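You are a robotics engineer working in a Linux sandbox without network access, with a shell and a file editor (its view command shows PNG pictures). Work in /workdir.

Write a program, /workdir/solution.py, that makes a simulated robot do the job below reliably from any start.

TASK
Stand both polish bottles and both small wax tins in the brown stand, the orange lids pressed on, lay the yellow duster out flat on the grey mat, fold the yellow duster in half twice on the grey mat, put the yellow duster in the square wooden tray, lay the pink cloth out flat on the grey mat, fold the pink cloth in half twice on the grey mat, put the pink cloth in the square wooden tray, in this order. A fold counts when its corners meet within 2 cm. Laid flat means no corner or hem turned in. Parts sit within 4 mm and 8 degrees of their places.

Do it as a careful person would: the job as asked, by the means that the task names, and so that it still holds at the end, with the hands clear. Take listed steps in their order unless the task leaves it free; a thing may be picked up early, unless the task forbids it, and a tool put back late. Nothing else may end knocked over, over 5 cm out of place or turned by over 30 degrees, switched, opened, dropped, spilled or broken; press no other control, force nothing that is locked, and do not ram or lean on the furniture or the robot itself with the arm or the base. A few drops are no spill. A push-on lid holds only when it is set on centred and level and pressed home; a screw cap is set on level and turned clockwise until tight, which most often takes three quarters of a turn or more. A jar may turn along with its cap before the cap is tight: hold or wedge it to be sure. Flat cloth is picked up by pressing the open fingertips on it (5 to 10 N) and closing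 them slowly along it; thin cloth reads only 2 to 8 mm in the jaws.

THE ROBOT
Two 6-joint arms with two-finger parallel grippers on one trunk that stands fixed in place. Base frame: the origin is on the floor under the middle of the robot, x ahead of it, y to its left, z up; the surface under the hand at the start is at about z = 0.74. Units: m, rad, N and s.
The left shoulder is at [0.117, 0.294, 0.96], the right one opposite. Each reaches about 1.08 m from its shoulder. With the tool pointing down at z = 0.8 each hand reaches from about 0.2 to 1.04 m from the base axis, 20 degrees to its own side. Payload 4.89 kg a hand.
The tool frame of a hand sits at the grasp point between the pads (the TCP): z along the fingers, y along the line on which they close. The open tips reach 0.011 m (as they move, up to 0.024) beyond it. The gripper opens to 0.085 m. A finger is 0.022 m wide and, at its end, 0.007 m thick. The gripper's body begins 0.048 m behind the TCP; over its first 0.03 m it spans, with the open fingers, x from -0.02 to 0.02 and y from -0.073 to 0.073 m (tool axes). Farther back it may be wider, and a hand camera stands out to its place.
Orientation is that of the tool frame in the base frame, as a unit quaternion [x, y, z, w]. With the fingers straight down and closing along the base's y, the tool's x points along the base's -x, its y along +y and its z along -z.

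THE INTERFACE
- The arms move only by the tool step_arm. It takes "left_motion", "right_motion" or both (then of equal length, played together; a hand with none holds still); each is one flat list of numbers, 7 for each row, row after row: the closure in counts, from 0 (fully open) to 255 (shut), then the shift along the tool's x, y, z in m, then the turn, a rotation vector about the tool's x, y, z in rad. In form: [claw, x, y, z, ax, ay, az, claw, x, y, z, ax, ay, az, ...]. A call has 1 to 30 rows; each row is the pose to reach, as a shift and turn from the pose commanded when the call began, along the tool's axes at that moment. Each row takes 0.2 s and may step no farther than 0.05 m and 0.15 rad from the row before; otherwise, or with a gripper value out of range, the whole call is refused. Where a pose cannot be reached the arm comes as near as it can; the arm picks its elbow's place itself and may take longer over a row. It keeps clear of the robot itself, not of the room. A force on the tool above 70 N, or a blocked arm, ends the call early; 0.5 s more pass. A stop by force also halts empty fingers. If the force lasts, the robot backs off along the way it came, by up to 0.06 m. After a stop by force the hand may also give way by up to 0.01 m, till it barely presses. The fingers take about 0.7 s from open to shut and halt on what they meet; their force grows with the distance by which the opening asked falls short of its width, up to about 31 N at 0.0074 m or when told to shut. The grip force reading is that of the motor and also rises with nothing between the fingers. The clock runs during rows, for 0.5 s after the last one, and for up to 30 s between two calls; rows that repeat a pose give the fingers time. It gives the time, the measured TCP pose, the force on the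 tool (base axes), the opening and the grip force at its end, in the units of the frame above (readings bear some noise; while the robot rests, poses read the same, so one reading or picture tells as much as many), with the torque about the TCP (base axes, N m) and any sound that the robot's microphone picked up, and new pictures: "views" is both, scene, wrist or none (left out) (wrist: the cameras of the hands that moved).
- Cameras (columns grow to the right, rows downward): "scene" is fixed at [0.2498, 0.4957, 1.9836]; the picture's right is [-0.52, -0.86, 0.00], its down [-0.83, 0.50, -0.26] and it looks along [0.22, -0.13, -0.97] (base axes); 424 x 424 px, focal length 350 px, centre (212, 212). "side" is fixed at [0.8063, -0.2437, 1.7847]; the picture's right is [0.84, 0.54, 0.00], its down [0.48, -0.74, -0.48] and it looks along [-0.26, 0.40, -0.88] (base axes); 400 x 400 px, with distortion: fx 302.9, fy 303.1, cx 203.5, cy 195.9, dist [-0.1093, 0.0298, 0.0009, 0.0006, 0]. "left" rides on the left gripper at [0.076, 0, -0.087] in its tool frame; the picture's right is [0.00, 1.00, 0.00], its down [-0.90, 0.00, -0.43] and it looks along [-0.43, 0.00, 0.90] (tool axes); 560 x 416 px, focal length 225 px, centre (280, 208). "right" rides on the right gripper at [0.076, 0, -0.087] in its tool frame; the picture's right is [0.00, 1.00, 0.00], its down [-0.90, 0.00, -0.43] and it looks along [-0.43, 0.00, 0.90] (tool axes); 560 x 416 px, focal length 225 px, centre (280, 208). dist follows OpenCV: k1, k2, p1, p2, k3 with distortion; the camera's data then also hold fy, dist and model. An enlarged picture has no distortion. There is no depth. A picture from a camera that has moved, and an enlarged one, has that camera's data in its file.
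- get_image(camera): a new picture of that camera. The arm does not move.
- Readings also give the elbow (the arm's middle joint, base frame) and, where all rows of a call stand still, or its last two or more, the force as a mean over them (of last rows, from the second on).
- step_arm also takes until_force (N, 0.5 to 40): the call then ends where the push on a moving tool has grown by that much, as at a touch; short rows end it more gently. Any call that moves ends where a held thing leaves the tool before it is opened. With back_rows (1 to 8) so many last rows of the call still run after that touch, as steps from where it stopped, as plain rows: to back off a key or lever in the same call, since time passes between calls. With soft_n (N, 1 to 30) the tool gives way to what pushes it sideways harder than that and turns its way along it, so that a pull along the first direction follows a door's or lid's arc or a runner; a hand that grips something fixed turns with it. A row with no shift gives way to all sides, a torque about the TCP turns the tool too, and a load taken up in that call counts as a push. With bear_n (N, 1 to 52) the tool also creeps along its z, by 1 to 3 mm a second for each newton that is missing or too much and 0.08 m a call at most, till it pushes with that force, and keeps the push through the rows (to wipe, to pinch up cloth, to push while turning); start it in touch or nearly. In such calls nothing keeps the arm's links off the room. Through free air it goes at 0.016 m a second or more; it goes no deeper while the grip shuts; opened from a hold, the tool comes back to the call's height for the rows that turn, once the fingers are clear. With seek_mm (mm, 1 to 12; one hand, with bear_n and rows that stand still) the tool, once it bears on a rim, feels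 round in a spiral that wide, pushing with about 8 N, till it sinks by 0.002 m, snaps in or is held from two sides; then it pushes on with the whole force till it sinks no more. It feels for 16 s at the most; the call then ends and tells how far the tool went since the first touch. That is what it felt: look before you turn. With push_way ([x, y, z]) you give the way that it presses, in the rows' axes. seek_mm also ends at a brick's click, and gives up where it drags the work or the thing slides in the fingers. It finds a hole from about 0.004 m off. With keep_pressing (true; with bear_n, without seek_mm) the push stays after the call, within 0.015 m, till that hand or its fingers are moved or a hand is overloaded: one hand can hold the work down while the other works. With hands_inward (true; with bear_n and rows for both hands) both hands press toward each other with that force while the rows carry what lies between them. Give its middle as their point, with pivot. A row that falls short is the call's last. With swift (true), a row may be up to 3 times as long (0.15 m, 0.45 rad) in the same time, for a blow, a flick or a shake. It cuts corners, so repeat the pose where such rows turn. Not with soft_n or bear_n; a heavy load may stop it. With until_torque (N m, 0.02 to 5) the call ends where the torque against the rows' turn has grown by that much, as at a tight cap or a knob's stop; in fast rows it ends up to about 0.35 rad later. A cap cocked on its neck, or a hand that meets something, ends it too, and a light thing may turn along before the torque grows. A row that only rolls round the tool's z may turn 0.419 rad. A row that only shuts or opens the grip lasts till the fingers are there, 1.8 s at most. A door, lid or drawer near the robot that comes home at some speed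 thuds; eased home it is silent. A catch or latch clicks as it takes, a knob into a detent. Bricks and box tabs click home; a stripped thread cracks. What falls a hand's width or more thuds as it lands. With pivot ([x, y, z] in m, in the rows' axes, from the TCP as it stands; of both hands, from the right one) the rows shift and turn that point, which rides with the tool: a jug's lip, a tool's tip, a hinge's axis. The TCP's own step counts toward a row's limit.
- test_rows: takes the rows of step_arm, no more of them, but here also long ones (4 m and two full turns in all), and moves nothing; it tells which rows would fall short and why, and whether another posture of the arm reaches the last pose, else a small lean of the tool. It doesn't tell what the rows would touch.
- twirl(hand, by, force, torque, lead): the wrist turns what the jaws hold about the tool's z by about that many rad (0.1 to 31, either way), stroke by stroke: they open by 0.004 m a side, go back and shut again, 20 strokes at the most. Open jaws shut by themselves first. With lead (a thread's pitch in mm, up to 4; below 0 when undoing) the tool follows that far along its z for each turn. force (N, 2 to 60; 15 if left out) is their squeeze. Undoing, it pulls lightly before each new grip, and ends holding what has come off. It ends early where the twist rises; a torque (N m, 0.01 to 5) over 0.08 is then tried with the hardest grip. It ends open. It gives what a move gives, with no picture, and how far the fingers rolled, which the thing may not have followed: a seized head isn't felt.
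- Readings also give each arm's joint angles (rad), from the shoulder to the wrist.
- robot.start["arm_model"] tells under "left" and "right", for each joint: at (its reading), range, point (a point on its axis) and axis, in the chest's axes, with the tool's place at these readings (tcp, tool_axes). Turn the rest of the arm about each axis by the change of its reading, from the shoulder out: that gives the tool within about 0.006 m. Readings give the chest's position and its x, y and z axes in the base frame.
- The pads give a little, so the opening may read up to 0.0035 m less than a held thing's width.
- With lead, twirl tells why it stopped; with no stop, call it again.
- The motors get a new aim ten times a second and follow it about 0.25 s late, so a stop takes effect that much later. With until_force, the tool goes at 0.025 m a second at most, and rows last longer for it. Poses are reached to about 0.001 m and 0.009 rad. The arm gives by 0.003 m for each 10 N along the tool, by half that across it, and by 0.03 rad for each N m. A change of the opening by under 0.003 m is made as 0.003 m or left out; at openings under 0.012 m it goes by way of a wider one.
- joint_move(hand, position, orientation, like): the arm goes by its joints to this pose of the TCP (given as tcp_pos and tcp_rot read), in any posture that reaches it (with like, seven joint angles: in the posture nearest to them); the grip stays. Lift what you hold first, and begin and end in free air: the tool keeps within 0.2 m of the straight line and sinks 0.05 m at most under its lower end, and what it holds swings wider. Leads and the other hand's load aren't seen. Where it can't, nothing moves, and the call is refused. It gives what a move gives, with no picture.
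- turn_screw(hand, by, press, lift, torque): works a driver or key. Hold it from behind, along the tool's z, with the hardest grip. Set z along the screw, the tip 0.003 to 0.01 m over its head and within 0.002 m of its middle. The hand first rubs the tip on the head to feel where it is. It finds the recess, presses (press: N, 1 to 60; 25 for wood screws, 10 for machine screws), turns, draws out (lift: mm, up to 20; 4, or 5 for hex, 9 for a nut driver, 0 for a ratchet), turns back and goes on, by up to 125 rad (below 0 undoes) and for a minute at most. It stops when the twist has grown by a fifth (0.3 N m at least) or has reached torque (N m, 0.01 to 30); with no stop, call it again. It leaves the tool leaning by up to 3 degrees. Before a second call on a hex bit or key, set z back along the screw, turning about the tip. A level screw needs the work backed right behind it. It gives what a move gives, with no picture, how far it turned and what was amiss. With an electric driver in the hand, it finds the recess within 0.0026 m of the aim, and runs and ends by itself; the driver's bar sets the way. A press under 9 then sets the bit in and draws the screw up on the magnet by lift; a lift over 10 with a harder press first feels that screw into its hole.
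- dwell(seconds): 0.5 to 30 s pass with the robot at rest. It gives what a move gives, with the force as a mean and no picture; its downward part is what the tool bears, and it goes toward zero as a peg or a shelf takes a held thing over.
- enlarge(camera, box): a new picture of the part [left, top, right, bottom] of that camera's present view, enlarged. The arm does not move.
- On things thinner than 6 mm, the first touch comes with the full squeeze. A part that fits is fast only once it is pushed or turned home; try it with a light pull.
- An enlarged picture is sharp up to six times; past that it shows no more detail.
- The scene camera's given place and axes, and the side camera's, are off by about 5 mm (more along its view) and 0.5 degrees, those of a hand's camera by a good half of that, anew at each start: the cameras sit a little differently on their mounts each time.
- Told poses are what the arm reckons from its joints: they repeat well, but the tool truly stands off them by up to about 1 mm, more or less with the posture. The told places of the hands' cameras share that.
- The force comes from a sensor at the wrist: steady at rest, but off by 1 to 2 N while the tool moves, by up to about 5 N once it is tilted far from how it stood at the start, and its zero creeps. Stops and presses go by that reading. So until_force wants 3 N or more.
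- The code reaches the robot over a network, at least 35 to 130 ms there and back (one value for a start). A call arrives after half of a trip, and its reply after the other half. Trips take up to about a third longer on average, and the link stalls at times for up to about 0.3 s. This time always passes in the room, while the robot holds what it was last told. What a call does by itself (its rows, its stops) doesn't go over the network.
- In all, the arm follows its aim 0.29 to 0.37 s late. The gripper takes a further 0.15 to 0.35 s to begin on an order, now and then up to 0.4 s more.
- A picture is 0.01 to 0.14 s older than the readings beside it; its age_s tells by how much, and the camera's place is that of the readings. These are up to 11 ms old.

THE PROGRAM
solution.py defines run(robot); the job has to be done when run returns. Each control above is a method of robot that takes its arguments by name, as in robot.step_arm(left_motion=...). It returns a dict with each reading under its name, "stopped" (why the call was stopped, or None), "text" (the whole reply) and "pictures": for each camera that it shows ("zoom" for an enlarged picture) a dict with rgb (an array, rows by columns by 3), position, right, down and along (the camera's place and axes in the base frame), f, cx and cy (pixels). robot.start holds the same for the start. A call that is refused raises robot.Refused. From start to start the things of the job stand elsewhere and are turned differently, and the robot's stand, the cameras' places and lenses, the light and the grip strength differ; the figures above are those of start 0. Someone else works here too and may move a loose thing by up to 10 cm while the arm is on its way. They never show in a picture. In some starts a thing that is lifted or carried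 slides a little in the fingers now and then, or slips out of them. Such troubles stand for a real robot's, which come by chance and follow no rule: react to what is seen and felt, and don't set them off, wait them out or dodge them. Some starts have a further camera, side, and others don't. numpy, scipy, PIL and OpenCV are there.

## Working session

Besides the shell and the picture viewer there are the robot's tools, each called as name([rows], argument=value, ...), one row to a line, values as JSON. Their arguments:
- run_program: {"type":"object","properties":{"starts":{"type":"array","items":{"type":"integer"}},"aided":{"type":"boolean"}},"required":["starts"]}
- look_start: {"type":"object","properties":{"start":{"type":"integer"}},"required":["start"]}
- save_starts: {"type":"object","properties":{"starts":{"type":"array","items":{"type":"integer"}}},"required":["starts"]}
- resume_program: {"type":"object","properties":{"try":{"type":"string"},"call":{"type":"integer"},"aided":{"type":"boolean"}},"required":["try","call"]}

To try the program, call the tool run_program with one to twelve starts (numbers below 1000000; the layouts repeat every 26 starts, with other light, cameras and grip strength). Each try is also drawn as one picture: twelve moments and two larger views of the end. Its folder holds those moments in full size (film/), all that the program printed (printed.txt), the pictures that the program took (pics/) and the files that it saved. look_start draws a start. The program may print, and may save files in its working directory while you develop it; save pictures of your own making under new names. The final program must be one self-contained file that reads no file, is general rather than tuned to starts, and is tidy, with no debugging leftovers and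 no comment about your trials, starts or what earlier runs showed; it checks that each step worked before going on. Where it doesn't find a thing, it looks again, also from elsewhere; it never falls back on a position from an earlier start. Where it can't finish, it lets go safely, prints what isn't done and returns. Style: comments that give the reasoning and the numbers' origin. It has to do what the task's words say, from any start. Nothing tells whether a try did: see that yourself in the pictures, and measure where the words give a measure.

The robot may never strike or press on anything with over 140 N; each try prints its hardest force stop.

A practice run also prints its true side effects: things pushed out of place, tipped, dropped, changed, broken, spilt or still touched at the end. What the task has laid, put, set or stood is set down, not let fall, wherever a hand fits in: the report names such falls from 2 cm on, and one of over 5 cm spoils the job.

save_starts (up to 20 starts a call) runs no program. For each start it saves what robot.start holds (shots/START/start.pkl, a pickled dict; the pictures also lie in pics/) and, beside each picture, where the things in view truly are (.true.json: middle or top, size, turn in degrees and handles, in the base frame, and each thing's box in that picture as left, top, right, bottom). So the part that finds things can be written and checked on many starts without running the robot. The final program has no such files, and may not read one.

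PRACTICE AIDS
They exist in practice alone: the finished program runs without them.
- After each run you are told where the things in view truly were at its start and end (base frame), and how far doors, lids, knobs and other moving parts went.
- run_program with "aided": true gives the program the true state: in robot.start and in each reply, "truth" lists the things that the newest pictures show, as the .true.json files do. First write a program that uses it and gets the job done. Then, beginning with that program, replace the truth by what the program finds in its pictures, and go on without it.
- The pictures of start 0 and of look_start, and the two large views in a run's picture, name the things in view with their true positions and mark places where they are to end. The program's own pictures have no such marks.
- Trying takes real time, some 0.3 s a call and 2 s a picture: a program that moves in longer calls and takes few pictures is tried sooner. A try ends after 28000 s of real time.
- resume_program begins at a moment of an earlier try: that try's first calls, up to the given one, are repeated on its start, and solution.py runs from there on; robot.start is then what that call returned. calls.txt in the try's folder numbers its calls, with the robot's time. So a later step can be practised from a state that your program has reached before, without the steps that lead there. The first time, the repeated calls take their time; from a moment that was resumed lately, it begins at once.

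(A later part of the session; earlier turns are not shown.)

```bash
cd /workdir && sed -n 262,296p src/60_cloth.py; cat src/55_hands.py
```

```text
        self.place = self.hung_from - (hung / 2 - 0.015) * plan.pull

    def fresh(self, grip):
        """A factor against grips that have just failed, with some chance in it."""
        return 0.35 ** sum(dist(grip.xy, xy) < 0.018 for xy in self.missed) * np.exp(0.1 * self.hands.chance.normal())

    def hangs_by_two(self, grips, length, width, drags, hem=False):
        """The longer the drag, the surer is the lowest hem to unroll; drags come longest first."""
        for order, k, drag in itertools.product((grips, grips[::-1]), range(4), drags):
            pull = way(k * np.pi / 2)
            for handicap, plan in self.hands.hangs(dict(zip(HANDS, order)), length, width, self.line(pull, length, drag),
                                                   pull, drag, hem=hem):
                yield handicap + 8 * (drags[0] - drag), plan

    def spread(self, scan):
        """Hangs the cloth from the most promising pair of places, or else from one, and lays it down."""
        on_mat = np.all(np.abs(scan.middle - self.rig.mat) < MAT_HALF)
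        pairs = [(worth * self.fresh(a) * self.fresh(b), a, b, whole)
                 for worth, a, b, whole in (rank_pairs(scan, self.hung_from) if on_mat else ())]
        tried = []
        for worth, a, b, whole in sorted(pairs, key=lambda pair: -pair[0]):
            if worth < 0.11 / (1 + self.hangs_by_one) or len(tried) > 7:
                break
            if any(dist(a.xy, c.xy) + dist(b.xy, d.xy) < 0.03 for c, d in tried):
                continue
            tried.append((a, b))
            span = dist(a.xy, b.xy)
            taut = whole and span > SHORT - 2 * INSET_GRIP - 0.012
            width = span if taut else min(span + (0.2 if whole else 0.08), LONG - 2 * INSET_GRIP)
            # Laid down with its other face up, the cloth has the held hem turned over. That is
            # worth it only now and then, to bring a stubborn fold from below to the top.
            lead = (a.inward + b.inward) * (1 if self.hangs_in_vain % 3 == 2 else -1)
            plan = self.hands.easiest(
                (handicap + 1.5 * (not plan.leads(lead)), plan)
                for handicap, plan in self.hangs_by_two((a, b), LONG - BLADE if whole else 0.33, width, (0.10, 0.05), True))


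# ---------------------------------------------------------------------------------------------
# Moves with cloth. Their poses give the fingertips: their middle, and their lowest edge's height.
# ---------------------------------------------------------------------------------------------
TIPS = tip_reach(0.0)
LAYER = 0.0013          # what one layer of cloth adds to the reading of the jaws
EMPTY = 0.0014          # shut on nothing they read up to 1.2 mm, on a single layer 1.6 mm or more
BLADE = 0.029           # pushed at its edge, the cloth stands up in the jaws from about this far in
RELEASE_Z = 0.016       # let go this high, a fingertip meets the standing hem with some leverage
V = dict()  # dev


@dataclass
class Grip:
    """A pinch: the middle of the open jaws, and the line of closing, which points into the cloth."""
    xy: np.ndarray
    inward: np.ndarray
    gap: float
    force: float = 6.0      # with which the fingertips bear down
    tilt: float = 0.0       # the inner finger is the lower one by this angle


def edge_grip(edge, inward, depth=BLADE):
    """One finger comes down on the cloth and the other on the mat, 7 mm off the edge."""
    gap = depth + 0.007
    return Grip(edge + (depth - gap / 2) * inward, inward, gap)


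def sole(poses, gap):
    """How far the lowest edge of leaning fingertips lies under their middle."""
    return np.abs(frames(poses)[:, 2, :2]) @ [0.011, gap / 2 + 0.007]


def lay_curve(length, drag):
    """(ground covered, height) for laying down a cloth that hangs this long and dragging it on.

    The hands move on faster than they sink at first, so that the lower edge trails and is not
    run over, and end with a level pull that draws out the slack.
    """
    return np.array([[0, length + 0.025], [0.3 * length + 0.6 * drag, 0.88 * length],
                     [length + 0.75 * drag, RELEASE_Z + 0.012], [length + drag, RELEASE_Z]])


@dataclass
class Plan:
    """A move with cloth for one hand or two: from the pinches up, and then down to the release."""
    grips: dict
    starts: dict
    up: dict
    down: dict
    pull: np.ndarray        # the way that the hands go at the end
    floor: float = MAT_Z
    turn: float = 0.0       # by how much the cloth is turned on the way
    hem: bool = False       # whether a hem is held, which has to be stroked down at the end

    def leads(self, side):
        """Whether that side of the cloth, as it lies now, is to the fore on the way down."""
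        return way(bearing(side) + self.turn) @ self.pull > 0

    def stroke(self, end):
        """A hem keeps the bend that it had in the jaws; the rear finger lays it over and presses it."""
        half = max(grip.gap for grip in self.grips.values()) / 2
        return [at_height(shifted(end, (half + run) * self.pull), self.floor + z)
                for run, z in ((0, RELEASE_Z - 0.003), (0.010, 0.008), (0.015, 0.004), (0.015, -0.006))]

    def whole(self):
        """All its poses, from a place over and beside the pinches on. Two hands may not get any
        farther apart than they began, so their way down is gone through that way as well."""
        paths = {}
        for hand, start in self.starts.items():
            down = [*self.down[hand], *(self.stroke(self.down[hand][-1])[2:3] if self.hem else [])]
            paths[hand] = [*self.approach(hand), start, *self.up[hand], *down]
            if len(self.starts) == 2 and self.widening() > 0.01:
                paths[hand] += list(shifted(down[::-1], self.up[hand][-1][:2] - down[0][:2]))
        return paths

    def widening(self):
        return dist(self.down[LEFT][0][:2], self.down[RIGHT][0][:2]) - dist(self.starts[LEFT][:2], self.starts[RIGHT][:2])

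    def approach(self, hand):
        outward = self.starts[hand][:2] - np.mean([q[:2] for q in self.starts.values()], axis=0)
        aside = unit(outward) * np.clip(0.13 - np.linalg.norm(outward), 0, 0.05)
        return shifted(raised(self.starts[hand], 0.11), aside), raised(self.starts[hand], 0.05)


class Hands:
    """Plans such moves and carries them out."""

    def __init__(self, rig):
        self.rig = rig
        self.chance = np.random.default_rng(0)      # varies near-equal choices, so no dead end repeats

    # ----- planning

    def pinch_poses(self, hand, grip, turn=0.0, lean=(0, 0), slide=(0, 0)):
        """The fingertips' poses for a grip, either way round. They lean as near as they can to
        lean, but only about the line of closing, so that both tips stay on the ground."""
        neutral = heading(hand, grip.xy) - turn / 2
        first = neutral + wrap(bearing(grip.inward) - np.pi / 2 - neutral, np.pi)
        found = []
        for yaw in (first, first - np.pi * np.sign(first - neutral + 1e-9)):
            leans = way(yaw) @ lean + np.array([0, 1, -1, 2, -2, 3, -3, 4, -4, 5, -5]) * 0.11
            poses = np.array([pose(grip.xy, MAT_Z, yaw, by * way(yaw) - grip.tilt * grip.inward)
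                              for by in leans if abs(by) < 0.6])
            arms = [Posture(hand, backed(q, TIPS)) for q in (poses, raised(poses, 0.05), shifted(poses, slide))]
            good = np.all([arm.in_reach() for arm in arms], axis=0)
            good &= arms[0].room(self.rig.corner, self.rig.boxes.values()) > 0.006
            found += list(poses[good][:1])
        return found

    def tool_paths(self, paths, step, gap=None):
        """Dense paths of the TCPs for waypoints of the fingertips."""
        dense = {hand: within_reach(hand, path, TIPS) for hand, path in blend(paths, step).items()}
        for hand, path in dense.items():
            path[:, 2] += sole(path, self.rig.opening[hand] if gap is None else gap)
        return dense

    def strain(self, plan):
        """What speaks against a plan: lean, wrist roll, or no room at all."""
        dense = self.tool_paths(plan.whole(), 0.09, 0.0)
        if self.rig.clearance(dense, {hand: self.rig.park(hand) for hand in HANDS}) < 0.006:
            return np.inf
        leans = [np.linalg.norm(path[:, 4:], axis=1).max() for path in dense.values()]
        rolls = [np.abs(Posture(hand, path).roll).max() for hand, path in dense.items()]
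        return sum(leans) + 2 * max(0, max(leans) - 0.5) + 0.1 * sum(rolls)

    def easiest(self, options):
        """Of (handicap, plan) pairs the plan with the least handicap and strain, or None."""
        ranked = []
        for handicap, plan in options:
            least = sum(np.linalg.norm(q[4:]) + 0.1 * max(abs(heading(hand, p) - p[3]) for p in (q, plan.down[hand][-1]))
                        for hand, q in plan.starts.items())
            handicap += 0.05 * self.chance.normal()
            ranked.append((handicap + least, handicap, plan))
        best = (np.inf, None)
        for bound, handicap, plan in sorted(ranked, key=lambda option: option[0])[:120]:
            if bound < best[0]:
                best = min(best, (handicap + self.strain(plan), plan), key=lambda option: option[0])
        note('  plans', len(ranked), round(best[0], 2))  # dev
        return best[1]

    def slides(self, grip, slide):
        """Ways for either hand to bear on the cloth at the grip and slide along the ground."""
        for hand in HANDS:
            for start in self.pinch_poses(hand, grip, slide=slide):
                yield 0.6 * dist(self.rig.pose(hand)[:3], start[:3]), Plan(
                    {hand: grip}, {hand: start}, {hand: []}, {hand: [shifted(start, slide)]}, unit(slide))

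    def hangs(self, grips, length, width, line, pull, drag, floor=MAT_Z, via=None, hem=False):
        """Ways to lift a cloth by the grips (given by hand), let it hang this long over line and
        lay it down along pull. Two hands end up abreast, width apart. The way bends toward via."""
        middle = np.mean([grip.xy for grip in grips.values()], axis=0)
        via = (middle + line) / 2 if via is None else via
        if len(grips) == 2:
            now = bearing(grips[LEFT].xy - grips[RIGHT].xy)
            turns = [wrap(bearing(then) - now) for then in (across(pull), -across(pull))
                     if min(np.sin(now), then[1]) > -0.75]      # else the arms would cross
            turns = [turn for turn in turns if abs(turn) < 2.0]
        else:
            now, turns = 0, [wrap(bearing(pull) - bearing(sense * grip.inward)) for grip in grips.values() for sense in (1, -1)]
        pair = len(grips) - 1
        for turn, apart in itertools.product(turns, (0, 0.2, 0.35)[:1 + 2 * pair]):
            ways = [self.pinch_poses(hand, grip, turn, -apart * SIDE[hand] * way(now)) for hand, grip in grips.items()]
            for starts in itertools.product(*ways):
                plan = Plan(grips, dict(zip(grips, starts)), {}, {}, pull, floor, turn, hem)
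                for hand, start in plan.starts.items():
                    yaw = start[3] + turn - wrap(start[3] + turn - bearing(across(pull)), np.pi)
                    plan.up[hand] = []
                    for t in np.linspace(0, 1, 7):
                        out = pair * SIDE[hand] * way(now + t * turn)
                        xy = (1 - t) ** 2 * middle + 2 * t * (1 - t) * via + t ** 2 * line + dist(grips[hand].xy, middle) * out
                        z = floor + (length + 0.06 if t else 0.7 * length + 0.03)
                        plan.up[hand].append(pose(xy, z, start[3] + t * (yaw - start[3]), -apart * out))
                    plan.down[hand] = [pose(line + run * pull + width / 2 * out, floor + z, yaw, -apart * out)
                                       for run, z in lay_curve(length, drag)]
                yield 0.15 * abs(turn) + apart, plan

    # ----- acting

    def tips(self, hand):
        q = self.rig.pose(hand)
        return raised(backed(q, -TIPS), -sole(q, self.rig.opening[hand])[0])

    def go(self, paths, step=0.04, **options):
        """Moves the fingertips on from where they are. A cloth that slips out is not chased: the
        move ends as planned, over the mat, and the next look shows what has become of it."""
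        paths = {hand: [self.tips(hand), *np.atleast_2d(path)] for hand, path in paths.items()}
        return self.rig.move(self.tool_paths(paths, step), step=0.049, despite_loss=True, **options)

    def hover(self, plan, gap):
        rig, hands = self.rig, list(plan.starts)
        goals = {hand: rig.park(hand) for hand in HANDS}
        goals.update({hand: within_reach(hand, plan.approach(hand)[0], TIPS) for hand in hands})
        rig.travel(goals, gap, floor=0.88)
        self.go({hand: plan.approach(hand)[1] for hand in hands})

    def press(self, poses, force):
        """Comes down on the cloth gently and bears on it."""
        rig = self.rig
        self.go({hand: raised(q, -0.004) for hand, q in poses.items()}, 0.005, until_force=4)
        if any(self.tips(hand)[2] > MAT_Z + 0.024 for hand in poses):
            raise Trouble('the fingers have met something above the cloth')
        rig.move({hand: rig.pose(hand) for hand in poses}, hold=2, bear_n=force)

    def pinch(self, plan):
        """Presses the open fingertips down, shuts them slowly and checks the catch a little higher."""
        rig, grip = self.rig, next(iter(plan.grips.values()))
        self.hover(plan, grip.gap)
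        self.press(plan.starts, grip.force)
        note('  bear', rig.state['time'], [(float(self.tips(h)[2].round(4)), float(rig.force(h)[2])) for h in plan.starts])  # dev
        rig.move({hand: [np.r_[rig.pose(hand), share * grip.gap] for share in (0.6, 0.25, 0)] for hand in plan.starts},
                 bear_n=grip.force)
        note('  shut', rig.state['time'], [(float(self.tips(h)[2].round(4)), float(rig.force(h)[2]), rig.gap(h)) for h, g in plan.grips.items()])  # dev
        self.go({hand: [raised(self.tips(hand), z) for z in (0.004, 0.008, 0.012, 0.025)] for hand in plan.starts})
        note('  lifted', rig.state['time'], [(rig.gap(h), rig.state[h + '_grip_force']) for h in plan.starts])  # dev
        self.peek(plan)  # dev
        if any(rig.gap(hand) < EMPTY for hand in plan.starts):
            self.go({hand: at_height(self.tips(hand), MAT_Z + RELEASE_Z) for hand in plan.starts})
            raise Trouble('a pinch caught nothing')

    def peek(self, plan):  # dev
        if V.get('peek'): self.rig.look(list(plan.starts)[0], [130, 100, 430, 330])  # dev

    def stretch(self, plan):
        """Draws the hands apart till the cloth between them is taut, and fits the way down to that."""
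        self.go({hand: at_height(plan.down[hand][0], self.tips(hand)[2]) for hand in HANDS}, 0.003, until_force=3)
        line = self.tips(LEFT)[:2] - self.tips(RIGHT)[:2]
        narrower = dist(plan.down[LEFT][0][:2], plan.down[RIGHT][0][:2]) - np.linalg.norm(line) + 0.003
        note('  stretch', self.rig.state['time'], np.linalg.norm(line), narrower, [(self.rig.force(h), self.rig.gap(h)) for h in HANDS])  # dev
        for hand in HANDS:
            plan.down[hand] = shifted(plan.down[hand], -SIDE[hand] * narrower / 2 * unit(line))

    def lay_down(self, plan):
        """Lays the hanging cloth down and leaves it."""
        rig, hands = self.rig, list(plan.starts)
        self.go(plan.down, 0.03)
        note('  laid', rig.state['time'], [rig.gap(h) for h in hands])  # dev
        self.peek(plan)  # dev
        rig.set_gap(hands, max(grip.gap for grip in plan.grips.values()), despite_loss=True)
        if plan.hem:
            self.go({hand: plan.stroke(self.tips(hand)) for hand in hands}, 0.005, until_force=4)
        rig.withdraw(hands, 0.09)

    def drag(self, plan):
        """Slides the cloth as it lies: the pads grip it better than the mat does."""
        (hand, grip), = plan.grips.items()
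        self.hover(plan, grip.gap)
        self.press(plan.starts, grip.force)
        self.rig.move({hand: shifted(self.rig.pose(hand), plan.down[hand][0][:2] - grip.xy)},
                      step=0.01, despite_loss=True, bear_n=grip.force)
        self.rig.withdraw([hand], 0.07)

    def iron(self, plan):
        """The inner finger pins the cloth and stays put; the outer one, as the jaws open and the
        hand follows, lays back what is turned over."""
        (hand, grip), = plan.grips.items()
        self.hover(plan, grip.gap)
        self.press(plan.starts, grip.force)
        start, rows = self.rig.pose(hand), []
        for run in np.arange(0.002, dist(plan.down[hand][0][:2], grip.xy) + 0.0005, 0.002):
            gap = grip.gap + 2 * run
            rise = tip_reach(gap) - tip_reach(grip.gap) + np.sin(grip.tilt) * run
            rows.append(np.r_[backed(shifted(start, run * plan.pull), rise), gap])
        self.rig.move({hand: rows}, despite_loss=True, bear_n=grip.force)
        self.peek(plan)  # dev
        self.rig.withdraw([hand], 0.07)

    def let_go(self, safe):
        """After trouble: brings what may hang from the hands down toward a safe place, and leaves."""
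        rig = self.rig
        shut = [hand for hand in HANDS if rig.opening[hand] < 0.01 and rig.gap(hand) >= EMPTY]
        if shut and min(self.tips(hand)[2] for hand in shut) > MAT_Z + 0.04:
            to_safe = safe - np.mean([self.tips(hand)[:2] for hand in shut], axis=0)
            for share in (1, 0.5, 0):
                over = {hand: shifted(self.tips(hand), share * to_safe) for hand in shut}
                paths = {hand: [self.tips(hand), q, at_height(q, MAT_Z + 0.03)] for hand, q in over.items()}
                if rig.clearance(self.tool_paths(paths, 0.04)) > -0.005:
                    with suppress(Trouble):
                        self.go({hand: path[1:] for hand, path in paths.items()})
                    break
        for hand in HANDS:
            with suppress(Trouble):
                if rig.opening[hand] < 0.03:
                    rig.set_gap([hand], 0.04, despite_loss=True)
            with suppress(Trouble):
                if rig.pose(hand)[2] < 0.85:
                    rig.withdraw([hand], 0.09)
```

```bash
cd /workdir && cat src/00_head.py src/30_rig.py src/90_run.py
```

```text
"""Polish stand and cloth folding for a two-armed robot.

The job: stand two bottles and two tins in the stand and press the lids on; then, for each of two
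cloths, lay it flat on the mat, fold it twice and put it in the tray.

Everything is measured with the hand cameras, which are first calibrated on the mat's grain. Each
step is a loop of look, act and look again, so a slip or a moved thing only costs another round.
Lengths are in m, angles in rad, forces in N, all in the base frame unless said otherwise.
"""
import itertools
import pickle  # dev
import re
import time  # dev
from contextlib import suppress
from dataclasses import dataclass
from functools import cached_property

import cv2
import numpy as np
from scipy.optimize import least_squares
from scipy.spatial.transform import Rotation

np.set_printoptions(precision=4, suppress=True, linewidth=200)  # dev
_LOG = open('log.txt', 'w')  # dev
_T0 = time.time()  # dev
def note(*a): _LOG.write(' '.join(str(x) for x in a) + '\n'); _LOG.flush()  # dev

LEFT, RIGHT = 'left', 'right'
HANDS = (LEFT, RIGHT)
SIDE = {LEFT: 1, RIGHT: -1}

# The bench, which stands square to the robot. Its place is found anew at each start.
TABLE_Z = 0.740
MAT_Z = TABLE_Z + 0.002
MAT_HALF = np.array([0.275, 0.25])
BENCH = np.array([[-0.305, -0.585], [0.325, 0.585]])    # its corners, from the middle of the mat
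WALLS = BENCH[1] + 0.01             # the back wall and the left wall

JAW = 0.085                         # full opening


class Trouble(Exception):
    """A move or a step did not go as planned; the caller looks again and decides."""


def unit(v):
    return np.asarray(v, float) / (np.linalg.norm(v) + 1e-12)


def way(angle):
    """The level unit vector at this angle from the x axis."""
    return np.array([np.cos(angle), np.sin(angle)])


def bearing(v):
    return np.arctan2(v[1], v[0])


def across(v):
    """v turned a quarter turn to the left."""
    return np.array([-v[1], v[0]])


def wrap(angle, period=2 * np.pi):
    return (angle + period / 2) % period - period / 2


def dist(a, b):
    return float(np.linalg.norm(np.asarray(a) - np.asarray(b)))


# ---------------------------------------------------------------------------------------------
# The robot: moves, looks and what it has learnt about its cameras and the bench
# ---------------------------------------------------------------------------------------------
TRAVEL_Z = 0.93     # the fingertips clear the bottles in the stand (0.84) by 6 cm


class Rig:
    def __init__(self, robot):
        self.robot = robot
        self.state = robot.start
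        self.opening = {hand: JAW for hand in HANDS}
        self.mount = {hand: np.zeros(6) for hand in HANDS}
        self.grey = {}      # the mat's colour as each hand's camera sees it
        self.pressed = False
        self.snaps = 0
        self.mat = None
        self.corner = np.array([np.inf, np.inf])    # where the two walls meet
        self.boxes = {}     # things to keep clear of, each as its lowest and its highest corner

    # ----- readings

    def axes(self, hand):
        return Rotation.from_quat(self.state[hand + '_tcp_rot']).as_matrix()

    def pose(self, hand):
        axes, place = self.axes(hand), np.array(self.state[hand + '_tcp_pos'])
        lean = unit(axes[:2, 2]) * np.arccos(np.clip(-axes[2, 2], -1, 1))
        level = Rotation.from_rotvec([-lean[1], lean[0], 0]).apply(axes[:, 0])
        # The last joint's reading settles which whole turn the yaw is in.
        rough = heading(hand, place) + SIDE[hand] * self.state[hand + '_joint angles'][6]
        return pose(place, place[2], rough + wrap(bearing(-level) - rough), lean)

    def gap(self, hand):
        return self.state[hand + '_finger_gap']

    def force(self, hand):
        return np.array(self.state.get(hand + '_mean force', self.state[hand + '_wrist_force']))

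    def on_bench(self, xy, margin=0.0):
        return np.all((BENCH[0] - margin < xy - self.mat) & (xy - self.mat < BENCH[1] + margin), axis=-1)

    # ----- moving

    def clearance(self, paths, resting=None):
        """The least room to walls, bench and other arm along dense paths; below 0 if out of reach.
        A hand with no path stays where it is, or at its resting pose if one is given."""
        poses = {**(resting or {hand: self.pose(hand) for hand in HANDS}), **paths}
        arms = {hand: Posture(hand, poses[hand]) for hand in HANDS}
        if not all(arms[hand].in_reach().all() for hand in paths):
            return -1.0
        return min([arms[LEFT].gap_to(arms[RIGHT]).min()]
                   + [arms[hand].room(self.corner, self.boxes.values()).min() for hand in paths])

    def move(self, paths, gap=None, step=0.045, hold=0, despite_loss=False, **options):
        """Takes each hand through its waypoints and returns why it stopped, if asked to stop.

        A waypoint is a pose, or a pose with the opening as a seventh number. gap is an opening to
        go to on the way to the first waypoint, hold a number of rows to stand still at the end.
        With despite_loss the move goes on to its end even if a held thing leaves the fingers.
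        """
        full = {}
        for hand, path in paths.items():
            full[hand] = [np.r_[self.pose(hand), self.opening[hand]]]
            for q in np.atleast_2d(path) if np.ndim(path[0]) == 0 else path:
                opening = q[6] if len(q) > 6 else full[hand][-1][6] if gap is None else gap
                full[hand].append(np.r_[q[:6], opening])
            full[hand] += full[hand][-1:] * hold
        rows = blend(full, step)
        while len(next(iter(rows.values()))):
            ends = {hand: rows[hand][:30][-1] for hand in rows}
            shift = max(dist(self.pose(hand)[:3], ends[hand][:3]) for hand in rows)
            motions = {hand + '_motion': self._rows(hand, rows[hand][:30]) for hand in rows}
            try:
                self.state = self.robot.step_arm(**motions, **options)
            except self.robot.Refused as refusal:
                raise Trouble(str(refusal)) from refusal
            ex = [l for l in self.state['text'].split('\n') if not l.startswith(('time', 'left_', 'right_', 'chest', 'left joints', 'right joints', 'pictures')) and 'changed by as much' not in l]  # dev
            if ex: note('  !!', self.state['time'], ex)  # dev
            self.opening.update({hand: ends[hand][6] for hand in rows})
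            self.snaps += any('snap' in line for line in self.state['text'].split('\n') if 'heard' in line)
            stopped = self.state['stopped']
            if stopped and 'as much as was asked' in stopped:
                return stopped
            lost = stopped and despite_loss and re.search(r'row (\d+).*left the tool', stopped)
            if stopped and not lost:
                raise Trouble(stopped)
            # A press leaves the hand's aim up to 2 cm under its place, so the next lift ends low.
            limit = 0.03 if self.pressed else 0.012
            self.pressed = 'bear_n' in options or (self.pressed and shift < 0.01)
            if not (self.pressed or lost) and any(dist(self.pose(hand)[:3], ends[hand][:3]) > limit for hand in rows):
                raise Trouble('a hand fell short of its pose')
            done = int(lost[1]) - 1 if lost else 30
            rows = blend({hand: [np.r_[self.pose(hand), self.opening[hand]], *rows[hand][done:]] for hand in rows}, 0.049)
        return None

    def _rows(self, hand, poses):
        """Poses as step_arm rows: shifts and turns from the present pose, in the tool's axes."""
        axes = self.axes(hand)
        shift = (poses[:, :3] - self.state[hand + '_tcp_pos']) @ axes
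        turn = Rotation.from_matrix(axes.T @ frames(poses)).as_rotvec()
        closure = np.clip(255 * (1 - poses[:, 6] / JAW), 0, 255)
        return np.column_stack([closure, shift, turn]).ravel().tolist()

    def set_gap(self, hands, gap, **options):
        return self.move({hand: self.pose(hand) for hand in hands}, gap, **options)

    def withdraw(self, hands, by):
        """Takes empty hands straight up. Leaving a pressed thing can be told as its loss, which is no matter."""
        self.move({hand: within_reach(hand, [raised(self.pose(hand), z) for z in (by / 2, by)]) for hand in hands},
                  despite_loss=True)

    def keep_clear_of(self, name, middle, along, half, top):
        """Notes a box on the bench, with 15 mm to spare for the open fingers."""
        extent = np.abs(along) * half[0] + np.abs(across(along)) * half[1] + 0.015
        self.boxes[name] = (np.r_[middle - extent, 0], np.r_[middle + extent, top + 0.015])

    @staticmethod
    def route(starts, goals, floor):
        """Dense paths to the goals that rise to floor first and come down from it last."""
        paths = {}
        for hand, goal in goals.items():
            here = starts[hand]
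            far = dist(here[:2], goal[:2]) > 0.02 or abs(here[3] - goal[3]) > 0.2
            low = floor if far else 0
            paths[hand] = [here, at_height(here, max(here[2], low)), at_height(goal, max(goal[2], low)), goal]
        dense = blend(paths)
        moving = np.any([np.abs(np.diff(np.vstack([paths[hand][0], dense[hand]]), axis=0)).max(axis=1) > 1e-6
                         for hand in goals], axis=0)
        moving[-1] = True
        return {hand: within_reach(hand, dense[hand][moving]) for hand in goals}

    def travel(self, goals, gap=None, floor=TRAVEL_Z, hold=0):
        """Free moves to the goals: together if there is room, else in turn, higher up or by way of the parks."""
        def orders(aims):
            singly = [{hand: aims[hand]} for hand in aims]
            return [[aims], singly, singly[::-1]][:2 * len(aims) - 1]

        self.get_clear()
        best = (-0.015, None)       # the balls stand out from the true arm by more than that
        detours = [[]] + orders({hand: self.park(hand) for hand in HANDS})
        if len(goals) == 2:
            # The hands turn while they are still well apart.
            apart = 0.13 * unit(goals[LEFT][:2] - goals[RIGHT][:2])
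            wide = {hand: within_reach(hand, shifted(raised(goals[hand], 0.05), SIDE[hand] * apart)) for hand in HANDS}
            detours += [detour + order for detour in detours[:2] for order in orders(wide)]
        for detour, height, order in itertools.product(detours, (floor, 1.02), orders(goals)):
            here, legs, room = {hand: self.pose(hand) for hand in HANDS}, [], np.inf
            for aims in detour + order:
                legs.append(self.route(here, aims, height))
                room = min(room, self.clearance(legs[-1], here))
                here.update({hand: path[-1] for hand, path in legs[-1].items()})
            best = max(best, (room, legs), key=lambda option: option[0])
            if room > 0.005:
                break
        if best[1] is None:
            raise Trouble('there is no clear way for the hands')
        if best[0] < 0.005 or len(best[1]) > 1: note('  travel', round(best[0], 3), len(best[1]))  # dev
        for paths in best[1]:
            self.move(paths, gap, 0.049, hold)

    def get_clear(self):
        """Steps out of a tight spot, from which no free move would pass the test."""
        for _ in range(4):
            here = {hand: self.pose(hand) for hand in HANDS}
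            if not -1 < self.clearance(here) < 0.003:
                return
            steps = [{**here, hand: within_reach(hand, shifted(raised(here[hand], 0.02), 0.03 * way(k * np.pi / 4)))}
                     for hand in HANDS for k in range(8)]
            note('  getclear', self.clearance(here))  # dev
            self.move(max(steps, key=self.clearance))

    def park(self, hand):
        """A pose high up at the hand's own side of the mat, out of the other's way."""
        xy = np.array([0.5, 0.42 * SIDE[hand]]) if self.mat is None else np.array(
            [min(self.mat[0] - 0.05, 0.62), self.mat[1] + (0.36 if hand == LEFT else -0.45)])
        return within_reach(hand, pose(xy, 1.05, heading(hand, xy)))

    # ----- looking

    def look(self, hand, box=None):
        """A picture from a hand's camera, enlarged to the pixel box if one is given."""
        if box is None:
            reply = self.robot.get_image(camera=hand)
        else:
            reply = self.robot.enlarge(camera=hand, box=[int(round(n)) for n in box])
        self.truth = reply.get('truth')  # dev
        return View(reply['pictures'][hand if box is None else 'zoom'], self.mount[hand])

    def look_at(self, hand, centre, half, z=MAT_Z):
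        """An enlarged picture of the box round centre, from where the hand stands."""
        axes = self.axes(hand)
        camera = axes @ CAMERA_AXES.T
        local = np.array([[*(centre + half * np.array(signs)), z] for signs in itertools.product((-1, 1), repeat=2)])
        local = (local - self.state[hand + '_tcp_pos'] - axes @ CAMERA_AT) @ camera
        if hand not in self.robot.start.setdefault('pictures', {}): self.robot.start['pictures'][hand] = self.look(hand).picture  # dev
        told = self.robot.start['pictures'][hand]
        pixels = told['f'] * local[:, :2] / np.maximum(local[:, 2:], 0.02) + [told['cx'], told['cy']]
        size = np.array(told['rgb'].shape[1::-1])
        low = np.clip(pixels.min(axis=0), 0, size - 60)
        return self.look(hand, [*low, *np.clip(pixels.max(axis=0), low + 60, size)])

    def vantage(self, hand, centre, height, yaw=0.0, offset=(0, 0)):
        """The pose that puts the camera this high over centre, which it sees above the fingers.
        Near a wall the hand keeps off and looks on from the side."""
        q = pose(centre, MAT_Z + height - 0.087, yaw)
        for _ in range(4):
            axes = frames(q)[0]
            sight = axes @ CLEAR_SIGHT
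            camera = np.r_[centre + np.asarray(offset), MAT_Z] + sight * height / sight[2]
            goal = np.r_[camera - axes @ CAMERA_AT, q[3:]]
            reached = within_reach(hand, goal)
            q = np.r_[goal[:4], (goal[4:] + reached[4:]) / 2]
        for _ in range(4):
            arm = Posture(hand, reached)
            room = (self.corner - arm.centres[0, :, :2] - arm.RADII[:, None]).min(axis=0)
            reached[:2] -= np.clip(0.02 - room, 0, 0.1)
        return within_reach(hand, reached)

    # ----- getting to know the place

    def survey(self):
        """Finds the mat, calibrates both hand cameras on it and takes its grey as their white."""
        start = self.robot.start['pictures']
        views = [View(start[name], self.mount.get(name)) for name in ('scene', *HANDS) if name in start]
        self.mat = find_mat(views)
        for hand in HANDS:
            if self.mat is None:
                self.travel({hand: raised(self.pose(hand), 0.12)}, JAW, hold=1)
                views.append(self.look(hand))
                self.mat = find_mat(views)
        if self.mat is None:
            raise Trouble('the mat was not found')
        self.corner = self.mat + WALLS
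        for hand in HANDS:
            self.travel({h: self.park(h) for h in HANDS if h != hand})
            views = self.calibrate(hand)
            if hand == LEFT:
                self.travel({LEFT: self.vantage(LEFT, self.mat - [0.05, 0], 0.5)}, hold=1)
                closer = find_mat([self.look(LEFT)] + views)
                if closer is not None and dist(closer, self.mat) < 0.04:
                    self.mat, self.corner = closer, closer + WALLS

    def calibrate(self, hand):
        # The part of the mat nearest to the arm, but not so near that the arm is cramped.
        spot = np.clip(SHOULDER[hand][:2] + [0.5, 0], self.mat - MAT_HALF + 0.13, self.mat + MAT_HALF - 0.13)
        psi = heading(hand, spot)
        # Turns reveal the camera's offset, shifts its roll and height, two heights its tilt.
        stations = [(0.30, -1.2, (0, 0)), (0.20, -0.5, (0, 0.03)), (0.20, 0.5, (0, -0.03)),
                    (0.30, 1.2, (0, 0)), (0.32, 0, (-0.05, 0.07)), (0.32, 0, (-0.05, -0.07))]
        pictures = []
        for _ in range(2):
            for height, turn, offset in stations:
                goal = self.vantage(hand, spot, height, psi + turn, offset)
                if self.clearance({hand: goal}) > 0.01:
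                    self.travel({hand: goal}, JAW, floor=0.85, hold=2)
                    pictures.append(self.look(hand).picture)
            fit = fit_mount(pictures, self.mat)
            if fit is not None and fit[1] < 0.0006:
                self.mount[hand] = fit[0]
                break
            spot = spot + 0.05 * unit(self.mat - spot)
        pickle.dump((pictures, self.mat), open('cal_%s.pkl' % hand, 'wb'))  # dev
        views = [View(p, self.mount[hand]) for p in pictures]
        patch = Grid(spot, 0.06, 0.004)
        self.grey[hand] = np.median([patch.draw(v, v.rgb, MAT_Z) for v in views], axis=(0, 1, 2))
        return views



def run(robot):
    rig = Rig(robot)
    hands = Hands(rig)
    V.update(limit=V.get('limit', 4500))  # dev
    hands.chance = np.random.default_rng(int(robot.start['pictures']['scene']['position'][0] * 1e5))  # dev
    try:
        rig.survey()
        pickle.dump((rig.mount, rig.grey, rig.mat), open('rig.pkl', 'wb'))  # dev
        tray = Tray(rig)
        tray.find()
        parts = Parts(rig, tray)
        try:
            parts.run()
        except Trouble as trouble:
            print('Not done:', trouble)
            note('PARTSFAILED', trouble)  # dev
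        note('parts done', rig.state['time'], time.time() - _T0)  # dev
        along = way(np.pi / 2) if parts.along is None else parts.along
        rig.keep_clear_of('stand', parts.stand, along, STAND_HALF, SEAT[LID] + LID.height)
        rig.keep_clear_of('bottles', parts.stand - 0.07 * along, along, (0.05, 0.02), SEAT[BOTTLE] + BOTTLE.height)
        for fabric in (YELLOW, PINK):
            note('CLOTH', fabric.name)  # dev
            with suppress(Spoiled):  # dev
                Cloth(rig, hands, tray, fabric).run()
                note('DONE')  # dev
            tray.level = TRAY_FLOOR + 0.014
    except Trouble as trouble:
        print('Not done:', trouble)
        note('FAILED', trouble)  # dev
    note('end', rig.state['time'], time.time() - _T0)  # dev
```

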